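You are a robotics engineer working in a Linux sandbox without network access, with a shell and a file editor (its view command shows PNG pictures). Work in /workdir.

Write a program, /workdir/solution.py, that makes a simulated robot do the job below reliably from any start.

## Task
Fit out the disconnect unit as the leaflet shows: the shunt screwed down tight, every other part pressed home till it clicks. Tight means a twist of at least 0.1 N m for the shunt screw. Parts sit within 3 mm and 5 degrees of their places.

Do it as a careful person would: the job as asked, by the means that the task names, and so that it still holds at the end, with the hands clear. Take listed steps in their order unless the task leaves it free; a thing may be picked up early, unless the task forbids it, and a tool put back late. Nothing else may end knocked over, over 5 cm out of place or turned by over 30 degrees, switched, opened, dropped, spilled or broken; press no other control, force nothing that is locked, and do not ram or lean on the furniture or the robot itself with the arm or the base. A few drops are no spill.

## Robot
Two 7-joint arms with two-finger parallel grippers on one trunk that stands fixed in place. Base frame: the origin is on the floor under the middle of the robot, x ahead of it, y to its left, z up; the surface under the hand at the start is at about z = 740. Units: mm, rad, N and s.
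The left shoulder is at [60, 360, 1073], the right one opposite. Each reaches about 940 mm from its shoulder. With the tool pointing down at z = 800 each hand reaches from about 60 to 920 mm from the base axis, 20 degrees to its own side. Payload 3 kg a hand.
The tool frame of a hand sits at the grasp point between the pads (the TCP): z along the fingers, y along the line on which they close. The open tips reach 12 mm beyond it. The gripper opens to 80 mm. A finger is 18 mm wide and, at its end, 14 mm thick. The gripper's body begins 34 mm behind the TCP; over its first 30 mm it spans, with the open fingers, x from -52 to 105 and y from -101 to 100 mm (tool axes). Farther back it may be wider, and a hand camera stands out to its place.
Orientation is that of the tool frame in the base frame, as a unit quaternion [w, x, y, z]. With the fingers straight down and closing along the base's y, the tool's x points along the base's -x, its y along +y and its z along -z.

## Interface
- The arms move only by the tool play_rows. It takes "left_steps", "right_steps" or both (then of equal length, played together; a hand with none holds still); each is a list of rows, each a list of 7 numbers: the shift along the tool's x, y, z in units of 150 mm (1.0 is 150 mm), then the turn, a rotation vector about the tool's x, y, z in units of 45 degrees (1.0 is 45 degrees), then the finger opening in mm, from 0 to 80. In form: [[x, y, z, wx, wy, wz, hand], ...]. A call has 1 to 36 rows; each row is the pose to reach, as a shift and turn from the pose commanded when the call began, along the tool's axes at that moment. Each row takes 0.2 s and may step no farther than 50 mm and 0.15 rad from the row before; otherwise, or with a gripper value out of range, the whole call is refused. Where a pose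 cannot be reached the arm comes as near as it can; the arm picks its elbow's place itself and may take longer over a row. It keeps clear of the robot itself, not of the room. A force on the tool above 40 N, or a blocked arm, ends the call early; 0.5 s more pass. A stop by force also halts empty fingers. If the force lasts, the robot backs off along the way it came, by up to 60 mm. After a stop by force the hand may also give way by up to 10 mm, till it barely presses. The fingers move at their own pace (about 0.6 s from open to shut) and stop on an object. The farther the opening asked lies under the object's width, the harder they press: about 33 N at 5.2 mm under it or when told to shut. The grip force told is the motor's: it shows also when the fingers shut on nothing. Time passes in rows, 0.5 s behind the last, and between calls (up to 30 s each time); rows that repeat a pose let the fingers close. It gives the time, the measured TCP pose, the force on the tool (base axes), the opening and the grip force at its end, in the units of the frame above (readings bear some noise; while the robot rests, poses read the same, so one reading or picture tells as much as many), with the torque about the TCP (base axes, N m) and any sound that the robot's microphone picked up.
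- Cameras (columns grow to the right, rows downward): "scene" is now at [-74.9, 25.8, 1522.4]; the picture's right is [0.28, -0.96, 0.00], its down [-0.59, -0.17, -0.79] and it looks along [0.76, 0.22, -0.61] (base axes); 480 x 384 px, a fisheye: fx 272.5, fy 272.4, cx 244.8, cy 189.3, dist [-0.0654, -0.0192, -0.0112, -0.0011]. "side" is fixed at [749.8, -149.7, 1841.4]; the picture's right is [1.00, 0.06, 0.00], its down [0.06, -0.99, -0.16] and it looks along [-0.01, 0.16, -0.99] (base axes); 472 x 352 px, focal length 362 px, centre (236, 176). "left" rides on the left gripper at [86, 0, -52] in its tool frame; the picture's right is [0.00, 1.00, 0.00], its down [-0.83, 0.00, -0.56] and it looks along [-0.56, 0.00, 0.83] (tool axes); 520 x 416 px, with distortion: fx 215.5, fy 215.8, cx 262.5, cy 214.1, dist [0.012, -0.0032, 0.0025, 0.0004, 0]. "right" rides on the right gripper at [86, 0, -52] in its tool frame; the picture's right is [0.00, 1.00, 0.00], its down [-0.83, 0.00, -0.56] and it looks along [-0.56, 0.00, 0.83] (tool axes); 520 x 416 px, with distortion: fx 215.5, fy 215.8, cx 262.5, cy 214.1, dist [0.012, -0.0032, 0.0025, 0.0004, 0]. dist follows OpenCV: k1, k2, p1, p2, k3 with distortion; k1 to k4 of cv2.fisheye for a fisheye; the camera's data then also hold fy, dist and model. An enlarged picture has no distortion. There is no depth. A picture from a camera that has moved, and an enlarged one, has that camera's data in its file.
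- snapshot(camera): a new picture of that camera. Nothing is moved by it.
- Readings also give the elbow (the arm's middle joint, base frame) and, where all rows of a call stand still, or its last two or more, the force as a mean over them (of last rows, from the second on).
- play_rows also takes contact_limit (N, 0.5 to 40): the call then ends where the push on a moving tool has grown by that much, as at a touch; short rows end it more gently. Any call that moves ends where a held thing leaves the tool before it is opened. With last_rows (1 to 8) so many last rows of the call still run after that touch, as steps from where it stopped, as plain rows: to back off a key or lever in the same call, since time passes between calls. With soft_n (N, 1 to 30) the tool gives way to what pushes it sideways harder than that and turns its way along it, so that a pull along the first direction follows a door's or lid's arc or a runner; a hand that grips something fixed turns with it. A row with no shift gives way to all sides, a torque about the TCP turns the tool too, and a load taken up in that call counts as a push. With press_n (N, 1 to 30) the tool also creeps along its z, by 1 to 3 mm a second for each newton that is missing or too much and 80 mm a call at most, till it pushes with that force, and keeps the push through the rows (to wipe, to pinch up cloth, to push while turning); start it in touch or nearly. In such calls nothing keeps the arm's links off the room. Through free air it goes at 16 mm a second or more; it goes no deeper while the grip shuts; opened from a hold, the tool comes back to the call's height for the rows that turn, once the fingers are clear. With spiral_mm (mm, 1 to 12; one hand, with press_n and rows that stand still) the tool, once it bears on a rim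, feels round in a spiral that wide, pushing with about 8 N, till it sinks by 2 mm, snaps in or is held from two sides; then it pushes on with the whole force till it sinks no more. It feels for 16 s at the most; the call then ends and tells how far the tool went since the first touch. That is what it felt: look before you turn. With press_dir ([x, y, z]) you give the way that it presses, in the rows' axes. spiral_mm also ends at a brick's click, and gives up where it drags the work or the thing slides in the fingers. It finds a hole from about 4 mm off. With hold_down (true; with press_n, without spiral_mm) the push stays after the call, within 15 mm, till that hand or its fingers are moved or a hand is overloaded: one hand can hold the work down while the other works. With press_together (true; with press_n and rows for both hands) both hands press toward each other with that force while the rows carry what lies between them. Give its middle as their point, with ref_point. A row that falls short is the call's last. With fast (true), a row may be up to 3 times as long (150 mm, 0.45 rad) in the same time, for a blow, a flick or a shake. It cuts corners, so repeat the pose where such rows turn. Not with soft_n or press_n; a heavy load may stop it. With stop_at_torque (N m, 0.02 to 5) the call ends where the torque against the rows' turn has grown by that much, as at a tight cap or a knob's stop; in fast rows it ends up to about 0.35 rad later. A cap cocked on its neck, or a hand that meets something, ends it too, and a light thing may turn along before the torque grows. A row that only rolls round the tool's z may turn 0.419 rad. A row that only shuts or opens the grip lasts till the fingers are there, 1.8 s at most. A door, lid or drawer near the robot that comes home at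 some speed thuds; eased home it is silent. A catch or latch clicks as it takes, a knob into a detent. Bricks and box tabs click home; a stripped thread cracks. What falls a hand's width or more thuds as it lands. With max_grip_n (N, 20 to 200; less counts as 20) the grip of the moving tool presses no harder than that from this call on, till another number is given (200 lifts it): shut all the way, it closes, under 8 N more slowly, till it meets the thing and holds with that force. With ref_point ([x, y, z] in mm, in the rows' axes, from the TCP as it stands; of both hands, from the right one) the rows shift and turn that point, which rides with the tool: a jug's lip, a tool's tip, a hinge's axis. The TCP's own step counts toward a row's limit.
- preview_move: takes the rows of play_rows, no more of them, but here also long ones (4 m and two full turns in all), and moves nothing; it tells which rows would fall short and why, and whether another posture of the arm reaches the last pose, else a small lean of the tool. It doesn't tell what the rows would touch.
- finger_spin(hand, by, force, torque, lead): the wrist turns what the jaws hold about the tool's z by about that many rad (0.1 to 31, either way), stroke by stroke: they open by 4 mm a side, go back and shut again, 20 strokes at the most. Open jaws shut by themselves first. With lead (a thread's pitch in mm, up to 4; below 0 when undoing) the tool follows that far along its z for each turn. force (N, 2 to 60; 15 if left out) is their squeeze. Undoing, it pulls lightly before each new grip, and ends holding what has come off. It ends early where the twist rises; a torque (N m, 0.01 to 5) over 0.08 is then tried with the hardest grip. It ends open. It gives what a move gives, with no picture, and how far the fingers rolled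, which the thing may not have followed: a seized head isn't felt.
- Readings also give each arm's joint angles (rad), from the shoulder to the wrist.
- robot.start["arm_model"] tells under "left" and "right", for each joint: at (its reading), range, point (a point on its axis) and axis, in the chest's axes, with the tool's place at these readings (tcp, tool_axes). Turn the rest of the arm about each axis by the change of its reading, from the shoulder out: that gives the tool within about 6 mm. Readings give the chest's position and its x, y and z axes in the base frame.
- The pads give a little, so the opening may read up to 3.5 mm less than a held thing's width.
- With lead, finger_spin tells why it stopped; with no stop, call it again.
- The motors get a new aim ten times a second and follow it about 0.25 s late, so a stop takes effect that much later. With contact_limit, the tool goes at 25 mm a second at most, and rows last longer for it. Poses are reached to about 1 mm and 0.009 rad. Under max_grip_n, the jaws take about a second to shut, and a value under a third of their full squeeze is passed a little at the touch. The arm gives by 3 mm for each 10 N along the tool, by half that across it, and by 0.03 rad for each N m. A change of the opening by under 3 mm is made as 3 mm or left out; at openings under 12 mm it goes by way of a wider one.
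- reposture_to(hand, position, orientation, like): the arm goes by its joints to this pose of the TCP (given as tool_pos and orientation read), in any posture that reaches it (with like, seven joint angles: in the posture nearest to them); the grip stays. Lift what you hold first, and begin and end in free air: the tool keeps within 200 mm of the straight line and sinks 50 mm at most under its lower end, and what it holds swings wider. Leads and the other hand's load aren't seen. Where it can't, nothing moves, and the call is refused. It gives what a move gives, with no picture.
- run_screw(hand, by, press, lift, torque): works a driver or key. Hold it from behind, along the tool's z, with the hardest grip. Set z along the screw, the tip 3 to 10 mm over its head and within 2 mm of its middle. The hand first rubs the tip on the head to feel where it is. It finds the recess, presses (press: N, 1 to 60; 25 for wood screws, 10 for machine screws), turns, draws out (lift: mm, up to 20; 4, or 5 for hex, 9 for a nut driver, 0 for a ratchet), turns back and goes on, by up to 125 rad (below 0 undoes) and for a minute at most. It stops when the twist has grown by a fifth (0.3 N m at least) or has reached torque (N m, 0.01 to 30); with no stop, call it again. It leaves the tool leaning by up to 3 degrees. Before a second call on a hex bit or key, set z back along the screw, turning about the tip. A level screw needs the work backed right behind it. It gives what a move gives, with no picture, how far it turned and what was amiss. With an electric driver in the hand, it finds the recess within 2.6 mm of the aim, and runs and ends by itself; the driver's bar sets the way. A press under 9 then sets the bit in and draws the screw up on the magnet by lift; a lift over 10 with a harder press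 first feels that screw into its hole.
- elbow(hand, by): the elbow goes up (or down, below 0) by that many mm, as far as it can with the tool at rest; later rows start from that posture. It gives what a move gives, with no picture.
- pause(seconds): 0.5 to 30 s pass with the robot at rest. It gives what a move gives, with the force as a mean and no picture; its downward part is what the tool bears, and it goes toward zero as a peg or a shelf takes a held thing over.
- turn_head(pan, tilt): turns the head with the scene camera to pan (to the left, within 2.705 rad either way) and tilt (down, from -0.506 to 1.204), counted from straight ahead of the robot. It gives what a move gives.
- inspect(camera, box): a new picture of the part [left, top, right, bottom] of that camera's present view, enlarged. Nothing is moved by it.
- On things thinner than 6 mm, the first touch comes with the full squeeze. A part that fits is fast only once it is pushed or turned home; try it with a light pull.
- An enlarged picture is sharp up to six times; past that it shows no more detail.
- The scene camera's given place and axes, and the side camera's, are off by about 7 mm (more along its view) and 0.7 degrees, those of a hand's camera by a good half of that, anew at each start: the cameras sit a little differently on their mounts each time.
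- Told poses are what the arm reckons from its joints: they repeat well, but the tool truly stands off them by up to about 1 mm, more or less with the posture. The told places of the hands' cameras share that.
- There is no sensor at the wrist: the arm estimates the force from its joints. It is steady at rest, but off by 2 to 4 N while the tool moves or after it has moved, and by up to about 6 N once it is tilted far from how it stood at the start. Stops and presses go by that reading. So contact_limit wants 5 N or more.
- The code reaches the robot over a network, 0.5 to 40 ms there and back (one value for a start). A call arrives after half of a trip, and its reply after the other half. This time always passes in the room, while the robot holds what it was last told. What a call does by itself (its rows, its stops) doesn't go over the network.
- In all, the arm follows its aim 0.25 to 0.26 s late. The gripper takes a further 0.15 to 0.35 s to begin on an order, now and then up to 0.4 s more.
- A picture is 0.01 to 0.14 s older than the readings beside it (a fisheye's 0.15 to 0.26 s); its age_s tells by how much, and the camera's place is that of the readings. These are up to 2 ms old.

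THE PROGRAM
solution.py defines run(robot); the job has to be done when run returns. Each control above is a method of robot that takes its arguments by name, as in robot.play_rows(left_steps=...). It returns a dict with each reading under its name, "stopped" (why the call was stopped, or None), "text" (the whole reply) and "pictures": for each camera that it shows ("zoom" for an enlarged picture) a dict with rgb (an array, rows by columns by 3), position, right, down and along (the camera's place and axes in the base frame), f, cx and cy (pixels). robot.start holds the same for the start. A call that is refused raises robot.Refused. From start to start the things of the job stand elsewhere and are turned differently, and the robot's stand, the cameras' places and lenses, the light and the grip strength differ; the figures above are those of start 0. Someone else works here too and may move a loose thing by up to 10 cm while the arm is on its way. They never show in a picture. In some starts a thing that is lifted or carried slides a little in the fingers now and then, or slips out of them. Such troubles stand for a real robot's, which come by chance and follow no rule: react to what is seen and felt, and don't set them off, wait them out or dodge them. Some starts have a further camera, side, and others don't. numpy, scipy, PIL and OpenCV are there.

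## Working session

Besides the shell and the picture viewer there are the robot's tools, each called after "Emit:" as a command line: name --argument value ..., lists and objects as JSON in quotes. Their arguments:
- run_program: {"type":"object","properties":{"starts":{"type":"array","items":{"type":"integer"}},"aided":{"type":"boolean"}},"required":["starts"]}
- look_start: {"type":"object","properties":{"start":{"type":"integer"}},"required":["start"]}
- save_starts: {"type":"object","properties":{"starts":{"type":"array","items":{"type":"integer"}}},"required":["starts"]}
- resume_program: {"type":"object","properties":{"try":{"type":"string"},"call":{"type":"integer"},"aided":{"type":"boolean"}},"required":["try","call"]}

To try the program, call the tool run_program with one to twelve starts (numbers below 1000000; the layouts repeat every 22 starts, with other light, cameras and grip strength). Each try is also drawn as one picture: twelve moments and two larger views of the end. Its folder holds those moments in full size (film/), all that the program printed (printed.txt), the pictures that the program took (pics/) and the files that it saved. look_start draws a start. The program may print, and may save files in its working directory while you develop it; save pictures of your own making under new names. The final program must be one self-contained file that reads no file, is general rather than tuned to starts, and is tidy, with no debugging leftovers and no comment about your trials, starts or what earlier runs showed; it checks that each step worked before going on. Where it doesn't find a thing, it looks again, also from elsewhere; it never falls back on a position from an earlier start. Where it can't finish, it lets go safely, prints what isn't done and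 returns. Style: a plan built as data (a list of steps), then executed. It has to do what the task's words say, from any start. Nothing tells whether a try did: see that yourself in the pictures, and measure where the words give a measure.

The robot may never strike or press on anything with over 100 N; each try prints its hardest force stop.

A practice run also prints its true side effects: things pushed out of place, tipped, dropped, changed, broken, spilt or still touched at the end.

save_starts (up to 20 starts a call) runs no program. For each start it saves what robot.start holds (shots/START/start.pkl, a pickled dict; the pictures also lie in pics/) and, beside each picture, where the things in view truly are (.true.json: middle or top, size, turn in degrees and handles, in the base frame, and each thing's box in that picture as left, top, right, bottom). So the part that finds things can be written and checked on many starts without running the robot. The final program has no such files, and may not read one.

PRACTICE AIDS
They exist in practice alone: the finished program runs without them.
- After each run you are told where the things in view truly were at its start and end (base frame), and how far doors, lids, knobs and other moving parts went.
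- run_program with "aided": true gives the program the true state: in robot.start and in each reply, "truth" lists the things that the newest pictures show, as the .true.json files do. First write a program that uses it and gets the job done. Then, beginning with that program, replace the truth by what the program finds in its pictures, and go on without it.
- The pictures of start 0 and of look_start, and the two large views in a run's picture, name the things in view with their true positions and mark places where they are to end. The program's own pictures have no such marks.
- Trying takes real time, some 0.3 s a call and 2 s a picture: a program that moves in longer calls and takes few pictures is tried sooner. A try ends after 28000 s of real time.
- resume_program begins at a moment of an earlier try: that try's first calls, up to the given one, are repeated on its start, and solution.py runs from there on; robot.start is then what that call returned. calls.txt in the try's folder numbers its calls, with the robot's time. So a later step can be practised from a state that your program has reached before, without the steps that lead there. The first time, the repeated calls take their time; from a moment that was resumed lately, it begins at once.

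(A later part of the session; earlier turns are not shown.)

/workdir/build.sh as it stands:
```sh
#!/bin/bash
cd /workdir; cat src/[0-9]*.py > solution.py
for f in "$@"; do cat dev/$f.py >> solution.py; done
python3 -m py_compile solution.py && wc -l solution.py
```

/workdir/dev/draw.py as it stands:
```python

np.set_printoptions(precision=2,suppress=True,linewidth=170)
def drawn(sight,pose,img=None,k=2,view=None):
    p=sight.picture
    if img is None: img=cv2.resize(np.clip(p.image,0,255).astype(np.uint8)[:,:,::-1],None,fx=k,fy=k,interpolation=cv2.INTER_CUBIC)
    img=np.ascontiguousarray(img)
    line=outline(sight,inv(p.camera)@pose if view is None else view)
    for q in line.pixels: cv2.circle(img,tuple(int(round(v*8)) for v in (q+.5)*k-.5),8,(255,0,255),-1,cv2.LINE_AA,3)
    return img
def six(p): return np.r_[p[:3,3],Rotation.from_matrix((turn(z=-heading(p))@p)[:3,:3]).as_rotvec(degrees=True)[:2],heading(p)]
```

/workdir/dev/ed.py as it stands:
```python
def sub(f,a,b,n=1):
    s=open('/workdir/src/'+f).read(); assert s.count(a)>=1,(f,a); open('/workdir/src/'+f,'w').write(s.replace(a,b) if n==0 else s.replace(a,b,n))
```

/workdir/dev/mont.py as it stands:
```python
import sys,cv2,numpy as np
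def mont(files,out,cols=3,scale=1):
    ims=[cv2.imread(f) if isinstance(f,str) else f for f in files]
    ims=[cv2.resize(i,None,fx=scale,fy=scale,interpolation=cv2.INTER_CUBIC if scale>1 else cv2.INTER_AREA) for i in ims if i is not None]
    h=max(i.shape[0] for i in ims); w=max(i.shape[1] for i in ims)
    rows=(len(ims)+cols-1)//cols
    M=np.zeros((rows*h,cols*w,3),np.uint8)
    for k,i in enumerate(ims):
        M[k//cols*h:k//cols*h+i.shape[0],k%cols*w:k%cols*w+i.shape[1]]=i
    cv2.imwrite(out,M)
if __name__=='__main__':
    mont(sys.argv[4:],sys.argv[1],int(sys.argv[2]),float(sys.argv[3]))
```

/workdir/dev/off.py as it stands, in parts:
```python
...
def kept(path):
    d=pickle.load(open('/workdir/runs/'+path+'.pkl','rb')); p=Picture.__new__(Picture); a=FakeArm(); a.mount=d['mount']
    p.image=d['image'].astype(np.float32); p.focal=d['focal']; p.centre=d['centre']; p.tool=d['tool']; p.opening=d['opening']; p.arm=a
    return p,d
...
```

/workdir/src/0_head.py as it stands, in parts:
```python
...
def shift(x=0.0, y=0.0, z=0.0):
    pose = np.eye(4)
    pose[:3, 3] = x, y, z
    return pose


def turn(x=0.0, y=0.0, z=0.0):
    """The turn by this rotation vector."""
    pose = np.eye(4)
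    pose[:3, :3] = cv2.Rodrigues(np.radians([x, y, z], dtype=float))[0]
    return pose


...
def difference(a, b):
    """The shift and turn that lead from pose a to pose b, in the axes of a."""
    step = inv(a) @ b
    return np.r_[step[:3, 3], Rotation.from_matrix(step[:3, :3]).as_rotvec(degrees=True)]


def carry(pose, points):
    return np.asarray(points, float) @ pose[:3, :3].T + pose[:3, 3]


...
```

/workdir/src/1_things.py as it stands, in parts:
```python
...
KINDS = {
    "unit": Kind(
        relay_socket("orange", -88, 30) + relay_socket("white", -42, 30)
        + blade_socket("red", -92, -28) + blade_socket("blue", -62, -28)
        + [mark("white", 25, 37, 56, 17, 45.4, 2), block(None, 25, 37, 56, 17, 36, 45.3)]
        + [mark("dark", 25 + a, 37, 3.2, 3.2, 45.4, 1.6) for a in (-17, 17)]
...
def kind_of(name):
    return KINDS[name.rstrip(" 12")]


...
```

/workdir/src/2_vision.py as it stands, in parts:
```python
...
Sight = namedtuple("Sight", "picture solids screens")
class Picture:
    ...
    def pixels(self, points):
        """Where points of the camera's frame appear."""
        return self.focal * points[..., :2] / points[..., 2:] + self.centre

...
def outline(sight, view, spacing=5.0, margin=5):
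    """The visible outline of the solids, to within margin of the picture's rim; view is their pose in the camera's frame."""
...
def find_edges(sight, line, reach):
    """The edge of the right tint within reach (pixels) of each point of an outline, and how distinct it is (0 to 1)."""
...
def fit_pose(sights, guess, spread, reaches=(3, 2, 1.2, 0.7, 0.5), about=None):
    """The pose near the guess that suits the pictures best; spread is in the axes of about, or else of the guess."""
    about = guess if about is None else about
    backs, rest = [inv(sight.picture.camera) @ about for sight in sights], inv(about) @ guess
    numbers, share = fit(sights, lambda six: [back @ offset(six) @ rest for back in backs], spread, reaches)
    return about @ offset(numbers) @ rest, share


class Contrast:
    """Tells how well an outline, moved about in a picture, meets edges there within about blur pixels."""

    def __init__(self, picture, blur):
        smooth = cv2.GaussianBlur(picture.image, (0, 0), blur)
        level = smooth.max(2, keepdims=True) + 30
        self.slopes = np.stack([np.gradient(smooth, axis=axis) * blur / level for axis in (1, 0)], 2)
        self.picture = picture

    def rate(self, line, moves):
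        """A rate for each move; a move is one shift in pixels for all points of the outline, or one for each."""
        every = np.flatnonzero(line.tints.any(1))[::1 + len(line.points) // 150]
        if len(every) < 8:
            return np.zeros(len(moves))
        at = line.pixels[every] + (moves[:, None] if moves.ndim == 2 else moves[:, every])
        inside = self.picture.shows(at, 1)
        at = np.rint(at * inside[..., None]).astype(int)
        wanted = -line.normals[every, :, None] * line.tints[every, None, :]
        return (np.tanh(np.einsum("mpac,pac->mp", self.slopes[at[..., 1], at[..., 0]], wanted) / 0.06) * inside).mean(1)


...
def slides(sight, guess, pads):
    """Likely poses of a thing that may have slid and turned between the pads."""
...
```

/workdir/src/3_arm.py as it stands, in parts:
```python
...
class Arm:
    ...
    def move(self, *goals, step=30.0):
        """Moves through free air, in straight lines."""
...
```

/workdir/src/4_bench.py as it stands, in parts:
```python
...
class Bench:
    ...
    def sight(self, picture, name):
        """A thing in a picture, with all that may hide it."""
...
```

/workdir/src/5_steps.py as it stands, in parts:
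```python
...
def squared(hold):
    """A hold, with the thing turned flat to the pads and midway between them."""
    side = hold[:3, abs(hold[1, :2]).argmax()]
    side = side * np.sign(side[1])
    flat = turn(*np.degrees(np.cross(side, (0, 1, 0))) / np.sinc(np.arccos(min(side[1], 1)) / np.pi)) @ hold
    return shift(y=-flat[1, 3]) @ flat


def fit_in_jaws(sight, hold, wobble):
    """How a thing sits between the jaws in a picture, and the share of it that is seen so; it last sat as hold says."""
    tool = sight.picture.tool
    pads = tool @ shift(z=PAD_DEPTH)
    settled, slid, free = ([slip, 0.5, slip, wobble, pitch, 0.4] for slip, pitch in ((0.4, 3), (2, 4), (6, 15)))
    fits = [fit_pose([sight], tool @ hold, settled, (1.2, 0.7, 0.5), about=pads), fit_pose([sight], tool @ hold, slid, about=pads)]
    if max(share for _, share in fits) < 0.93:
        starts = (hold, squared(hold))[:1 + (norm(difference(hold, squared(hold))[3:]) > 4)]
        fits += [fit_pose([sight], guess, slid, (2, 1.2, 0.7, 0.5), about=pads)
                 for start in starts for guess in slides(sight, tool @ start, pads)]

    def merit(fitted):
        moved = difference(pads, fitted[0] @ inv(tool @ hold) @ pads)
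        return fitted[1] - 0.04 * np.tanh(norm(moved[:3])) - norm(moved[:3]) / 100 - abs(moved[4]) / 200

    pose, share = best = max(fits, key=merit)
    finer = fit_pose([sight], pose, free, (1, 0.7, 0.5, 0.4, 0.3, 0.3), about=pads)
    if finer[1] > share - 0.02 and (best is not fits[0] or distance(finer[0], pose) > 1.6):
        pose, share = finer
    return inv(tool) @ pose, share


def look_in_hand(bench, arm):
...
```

View /workdir/view/a.png

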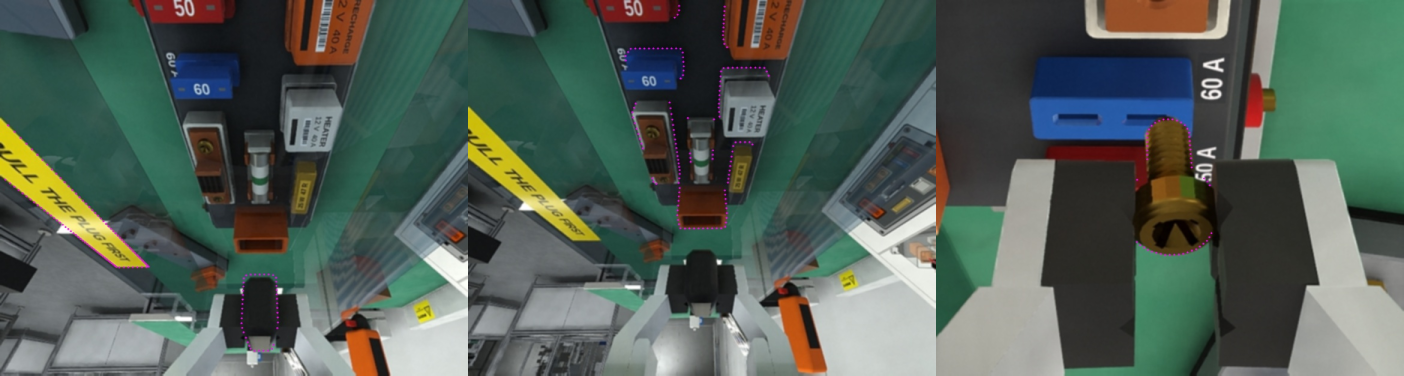

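```bash
cd /workdir/dev && python3 - <<'EOF'
from ed import sub
sub('2_vision.py','''class Contrast:''','''def share_across(sight, pose, way):
    """The share of the outline that is seen at this pose, among the parts of it that a shift this way would move."""
    picture, back = sight.picture, inv(sight.picture.camera)
    line = outline(sight, back @ pose)
    if len(line.points) < 10:
        return 0.0
    scale = picture.focal / np.median(carry(back @ pose, line.points)[:, 2])
    edges, distinct = find_edges(sight, line, max(2.0, 0.5 * scale))
    weights = ((picture.pixels(carry(back @ shift(*way) @ pose, line.points)) - line.pixels) * line.normals).sum(1) ** 2
    return np.average(distinct * (norm(edges - line.pixels, axis=1) < 0.3 * scale + 0.7), weights=weights + 1e-9)


class Contrast:''')
sub('5_steps.py','''    if max(share for _, share in fits) < 0.93:
        starts = (hold, squared(hold))[:1 + (norm(difference(hold, squared(hold))[3:]) > 4)]
        fits += [fit_pose([sight], guess, slid, (2, 1.2, 0.7, 0.5), about=pads)
                 for start in starts for guess in slides(sight, tool @ start, pads)]

    def merit(fitted):
        moved = difference(pads, fitted[0] @ inv(tool @ hold) @ pads)
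        return fitted[1] - 0.04 * np.tanh(norm(moved[:3])) - norm(moved[:3]) / 100 - abs(moved[4]) / 200

''','''
    def merit(fitted):
        moved = difference(pads, fitted[0] @ inv(tool @ hold) @ pads)
        doubt = 0.04 * np.tanh(norm(moved[:3])) + norm(moved[:3]) / 100 + abs(moved[4]) / 200
        return (fitted[1] + share_across(sight, fitted[0], pads[:3, 0])) / 2 - doubt

    if max(map(merit, fits)) < 0.88:
        starts = (hold, squared(hold))[:1 + (norm(difference(hold, squared(hold))[3:]) > 4)]
        fits += [fit_pose([sight], guess, slid, (2, 1.2, 0.7, 0.5), about=pads)
                 for start in starts for guess in slides(sight, tool @ start, pads)]
''')
EOF
cat > o30.py <<'EOF'
# simulated slides on all in-hand pictures
from off import *
import re
rng=np.random.default_rng(int(sys.argv[2])); res={}; pads=shift(z=2)
for r in sorted(glob.glob('/workdir/runs/'+sys.argv[1])):
    for l in open(r+'/trace.txt'):
        m=re.match(r'in hand (.*?) \[(.*?)\] ([\d.]+) (k\d+)',l)
        if m and float(m.group(3))>.6 and not ('screw' in m.group(1) and r<'/workdir/runs/028'):
            p,d=kept(r.split('/')[-1]+'/'+m.group(4)); k=kind_of(m.group(1)); hold=inv(p.tool)@d['pose']; s=Sight(p,k.solids,d['screens'])
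            for sl in ((0,0,0),(rng.choice([-1,1])*rng.uniform(2,9),rng.uniform(-4,3),rng.uniform(-8,8))):
                new,sh=fit_in_jaws(s,pads@shift(sl[0],0,sl[1])@turn(y=sl[2])@inv(pads)@hold,k.wobble); dd=difference(pads,new@inv(hold)@pads)
                e=norm(carry(new,(0,0,-k.foot))-carry(hold,(0,0,-k.foot))); res.setdefault((m.group(1),any(sl)),[]).append(e)
                if e>2: print(r[-3:],m.group(1),m.group(4),np.round(sl,1),dd[[0,2,4]],m.group(3),round(sh,2))
for n,v in sorted(res.items()): print(n,len(v),np.percentile(v,[50,90]))
EOF
(python3 o30.py '027_start11*' 0 > /tmp/a0 & python3 o30.py '027_start1[23]*' 1 > /tmp/a1; wait); grep -hv "^(" /tmp/a0 /tmp/a1; paste <(grep "^(" /tmp/a0) <(grep "^(" /tmp/a1 | sed 's/.*)//')
```

```text
111 driver k016 [0 0 0] [ 1.48  1.55 -0.1 ] 0.86 0.82
111 driver k017 [0 0 0] [ 1.56  1.21 -0.28] 0.87 0.83
111 driver k017 [-3.6 -3.1 -3.4] [ 1.55  1.23 -0.27] 0.87 0.83
111 driver k019 [-4.  -1.1  5.1] [ 1.5   1.11 -0.27] 0.87 0.83
111 driver k021 [0 0 0] [0.14 0.36 2.11] 0.87 0.78
111 driver k021 [-6.2  1.9 -5.7] [1.53 1.72 0.1 ] 0.87 0.83
111 driver k023 [0 0 0] [1.6  1.65 0.06] 0.87 0.83
111 driver k023 [ 4.8  2.4 -7.3] [1.6  1.65 0.06] 0.87 0.83
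115 white relay k046 [-2.2 -2.9  6.1] [0.14 1.19 5.31] 0.91 0.91
119 driver k017 [-6.3 -1.3  1.1] [-0.7   0.35 -0.76] 0.94 0.94
120 driver k015 [0 0 0] [-0.04  0.14  0.74] 0.87 0.86
120 driver k015 [-5.8 -1.7  4.6] [-0.16 -0.09 -1.26] 0.87 0.86
120 cover k060 [-4.9 -3.3  2.1] [-5.94  0.98 -0.68] 0.76 0.81
121 resistor k036 [6.4 0.9 0.3] [ 1.29 -1.23  0.95] 1.0 0.99
121 resistor k037 [ 4.2 -1.2  7.1] [ 1.36 -1.25  0.97] 1.0 0.99
('blue fuse', False) 10 [0.14 0.22]	 6 [0.2  1.21]
('blue fuse', True) 10 [0.64 1.29]	 6 [0.86 1.21]
('cartridge fuse', False) 10 [0.14 0.2 ]	 6 [0.2  0.27]
('cartridge fuse', True) 10 [0.65 1.31]	 6 [0.91 1.18]
('cover', False) 10 [0.2  0.63]	 6 [0.15 0.44]
('cover', True) 10 [0.26 0.99]	 6 [0.24 3.9 ]
('driver', False) 72 [0.12 0.62]	 56 [0.13 0.49]
('driver', True) 72 [0.19 1.11]	 56 [0.17 0.73]
('orange relay', False) 10 [0.1  0.22]	 6 [0.15 0.25]
('orange relay', True) 10 [0.17 0.75]	 6 [0.28 0.77]
('red fuse', False) 10 [0.08 0.19]	 6 [0.06 0.13]
('red fuse', True) 10 [0.38 1.24]	 6 [0.3  0.75]
('resistor', False) 14 [0.13 0.22]	 6 [0.1  0.21]
('resistor', True) 14 [0.66 1.38]	 6 [0.82 2.16]
('service plug', False) 10 [0.19 0.3 ]	 6 [0.34 0.59]
('service plug', True) 10 [0.28 0.52]	 6 [0.59 0.76]
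('shunt', False) 12 [0.05 0.18]	 12 [0.06 0.13]
('shunt', True) 12 [0.16 0.3 ]	 12 [0.19 0.29]
('white relay', False) 10 [0.27 0.65]	 6 [0.18 0.31]
('white relay', True) 10 [0.67 1.41]	 6 [0.5  0.63]
```

```bash
cd /workdir/dev && cat > o31.py <<'EOF'
from off import *
p,d=kept('027_start120/k060'); k=KINDS['cover']; s=Sight(p,k.solids,d['screens']); pads=p.tool@shift(z=2); ims=[]
for sl in (0,-6):
    pose,sh=fit_pose([s],pads@shift(sl,0,0)@inv(pads)@d['pose'],[1,.5,1,.4,3,.4],(1.2,.7,.5),about=pads)
    print(difference(pads,pose@inv(d['pose'])@pads),sh,share_across(s,pose,pads[:3,0])); ims.append(drawn(s,pose,k=1.5))
for g in slides(s,d['pose'],pads): print(difference(pads,g@inv(d['pose'])@pads)[[0,2,4]],end='')
mont(ims,'/workdir/view/a.png',2,1)
EOF
python3 o31.py
```

```text
[-0.13 -0.33 -0.32 -0.15 -0.5  -0.08] 0.7598118183514525 0.7693835453058905
[-6.05  0.    0.03  0.01 -0.04 -0.02] 0.14474247836239554 0.09821355888799863
[ -1.   0. -36.][ -1.   0. -30.][  0.  14. -24.][  5.   6. -18.][ -3.  -8. -12.][-3. -5. -6.][-7.  2.  0.][-11.  10.   6.][-9. 14. 12.][-6. 16. 18.][-0.  0. 24.][-0. -0. 30.][-0.  0. 36.]
```

View /workdir/view/a.png

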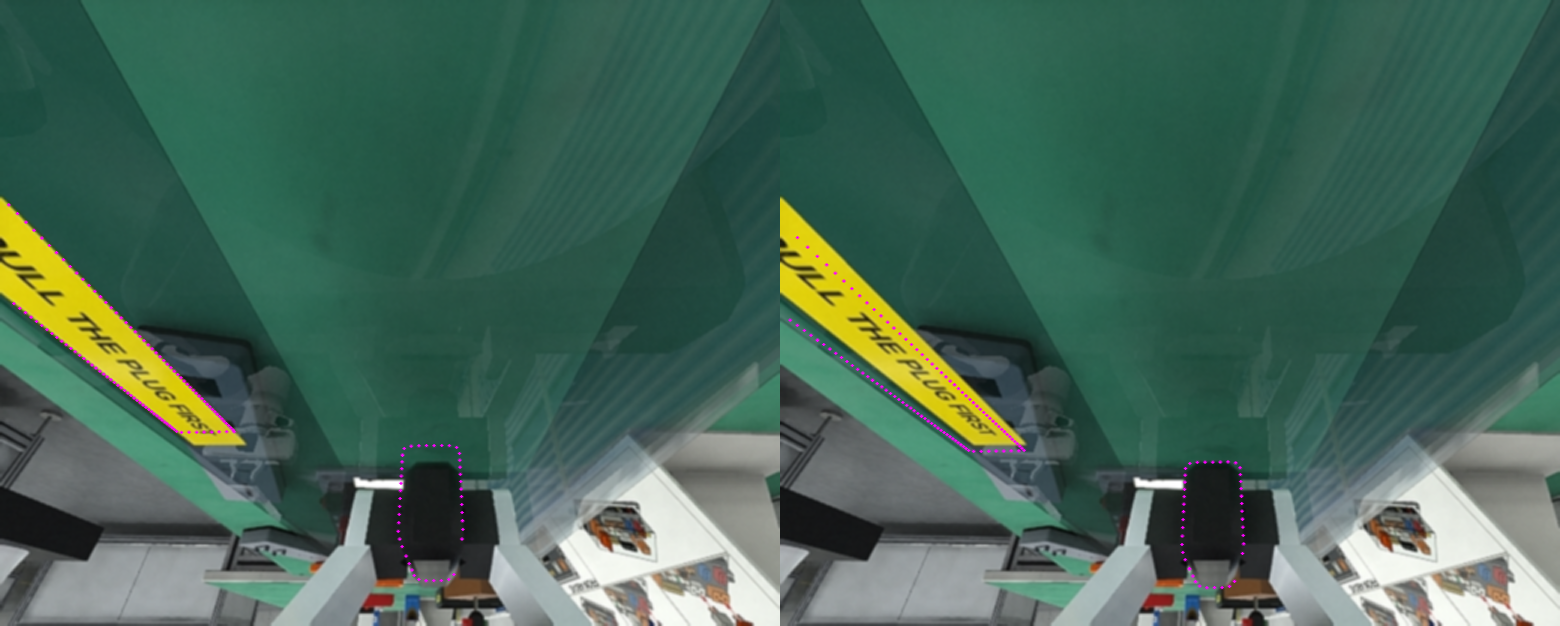

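```bash
cd /workdir/dev && python3 - <<'EOF'
from ed import sub
sub('2_vision.py','''def share_across(sight, pose, way):
    """The share of the outline that is seen at this pose, among the parts of it that a shift this way would move."""''','''def share_across(sight, pose, ways):
    """The share of the outline that is seen at this pose among those parts that a shift would move; the least for the ways."""''')
sub('2_vision.py','''    weights = ((picture.pixels(carry(back @ shift(*way) @ pose, line.points)) - line.pixels) * line.normals).sum(1) ** 2
    return np.average(distinct * (norm(edges - line.pixels, axis=1) < 0.3 * scale + 0.7), weights=weights + 1e-9)
''','''    seen = distinct * (norm(edges - line.pixels, axis=1) < 0.3 * scale + 0.7)
    moves = (picture.pixels(carry(back @ shift(*way) @ pose, line.points)) - line.pixels for way in ways)
    return min(np.average(seen, weights=(move * line.normals).sum(1) ** 2 + 1e-9) for move in moves)
''')
sub('5_steps.py','''        return (fitted[1] + share_across(sight, fitted[0], pads[:3, 0])) / 2 - doubt
''','''        ways = [way for way in np.cross(pads[:3, 1], fitted[0][:3, :3].T) if norm(way) > 0.6]
        return (fitted[1] + share_across(sight, fitted[0], ways)) / 2 - doubt
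''')
EOF
(python3 o30.py '027_start11*' 0 > /tmp/a0 & python3 o30.py '027_start1[23]*' 1 > /tmp/a1; wait); grep -hv "^(" /tmp/a0 /tmp/a1 | grep -v "111 driver"; paste <(grep "^(" /tmp/a0) <(grep "^(" /tmp/a1 | sed 's/.*)//') | grep False; cd ..; ./build.sh draw h snap
```

```text
115 white relay k046 [-2.2 -2.9  6.1] [0.14 1.19 5.31] 0.91 0.91
119 driver k017 [-6.3 -1.3  1.1] [-0.7   0.35 -0.77] 0.94 0.94
120 driver k015 [-5.8 -1.7  4.6] [-0.16 -0.09 -1.26] 0.87 0.86
120 driver k031 [ 5.6  1.3 -5.6] [-0.3  -0.07 -0.97] 0.88 0.87
120 cover k060 [0 0 0] [-6.25  1.45 -0.6 ] 0.76 0.8
120 cover k060 [-4.9 -3.3  2.1] [-5.94  0.98 -0.68] 0.76 0.81
121 resistor k036 [6.4 0.9 0.3] [ 1.29 -1.23  0.95] 1.0 0.99
121 resistor k037 [ 4.2 -1.2  7.1] [ 1.36 -1.25  0.97] 1.0 0.99
131 service plug k062 [8.6 2.7 2.3] [-1.77  2.38  6.45] 0.81 0.78
('blue fuse', False) 10 [0.14 0.33]	 6 [0.2  1.21]
('cartridge fuse', False) 10 [0.14 0.2 ]	 6 [0.2  0.27]
('cover', False) 10 [0.2  0.63]	 6 [0.21 3.8 ]
('driver', False) 72 [0.11 0.36]	 56 [0.12 0.5 ]
('orange relay', False) 10 [0.1  0.22]	 6 [0.15 0.25]
('red fuse', False) 10 [0.08 0.19]	 6 [0.06 0.13]
('resistor', False) 14 [0.13 0.22]	 6 [0.1  0.21]
('service plug', False) 10 [0.19 0.3 ]	 6 [0.48 0.59]
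('shunt', False) 12 [0.05 0.18]	 12 [0.06 0.13]
('white relay', False) 10 [0.27 0.65]	 6 [0.14 0.24]
1459 solution.py
```

```bash
cd /workdir && ls && wc -l src/* && cat build.sh
```

```text
__pycache__
build.sh
dev
pics
runs
shots
solution.py
src
start0
view
   75 src/0_head.py
  181 src/1_things.py
  264 src/2_vision.py
  168 src/3_arm.py
  254 src/4_bench.py
  260 src/5_steps.py
  102 src/6_driver.py
   85 src/7_plan.py
 1389 total
#!/bin/bash
cd /workdir; cat src/[0-9]*.py > solution.py
for f in "$@"; do cat dev/$f.py >> solution.py; done
python3 -m py_compile solution.py && wc -l solution.py
```

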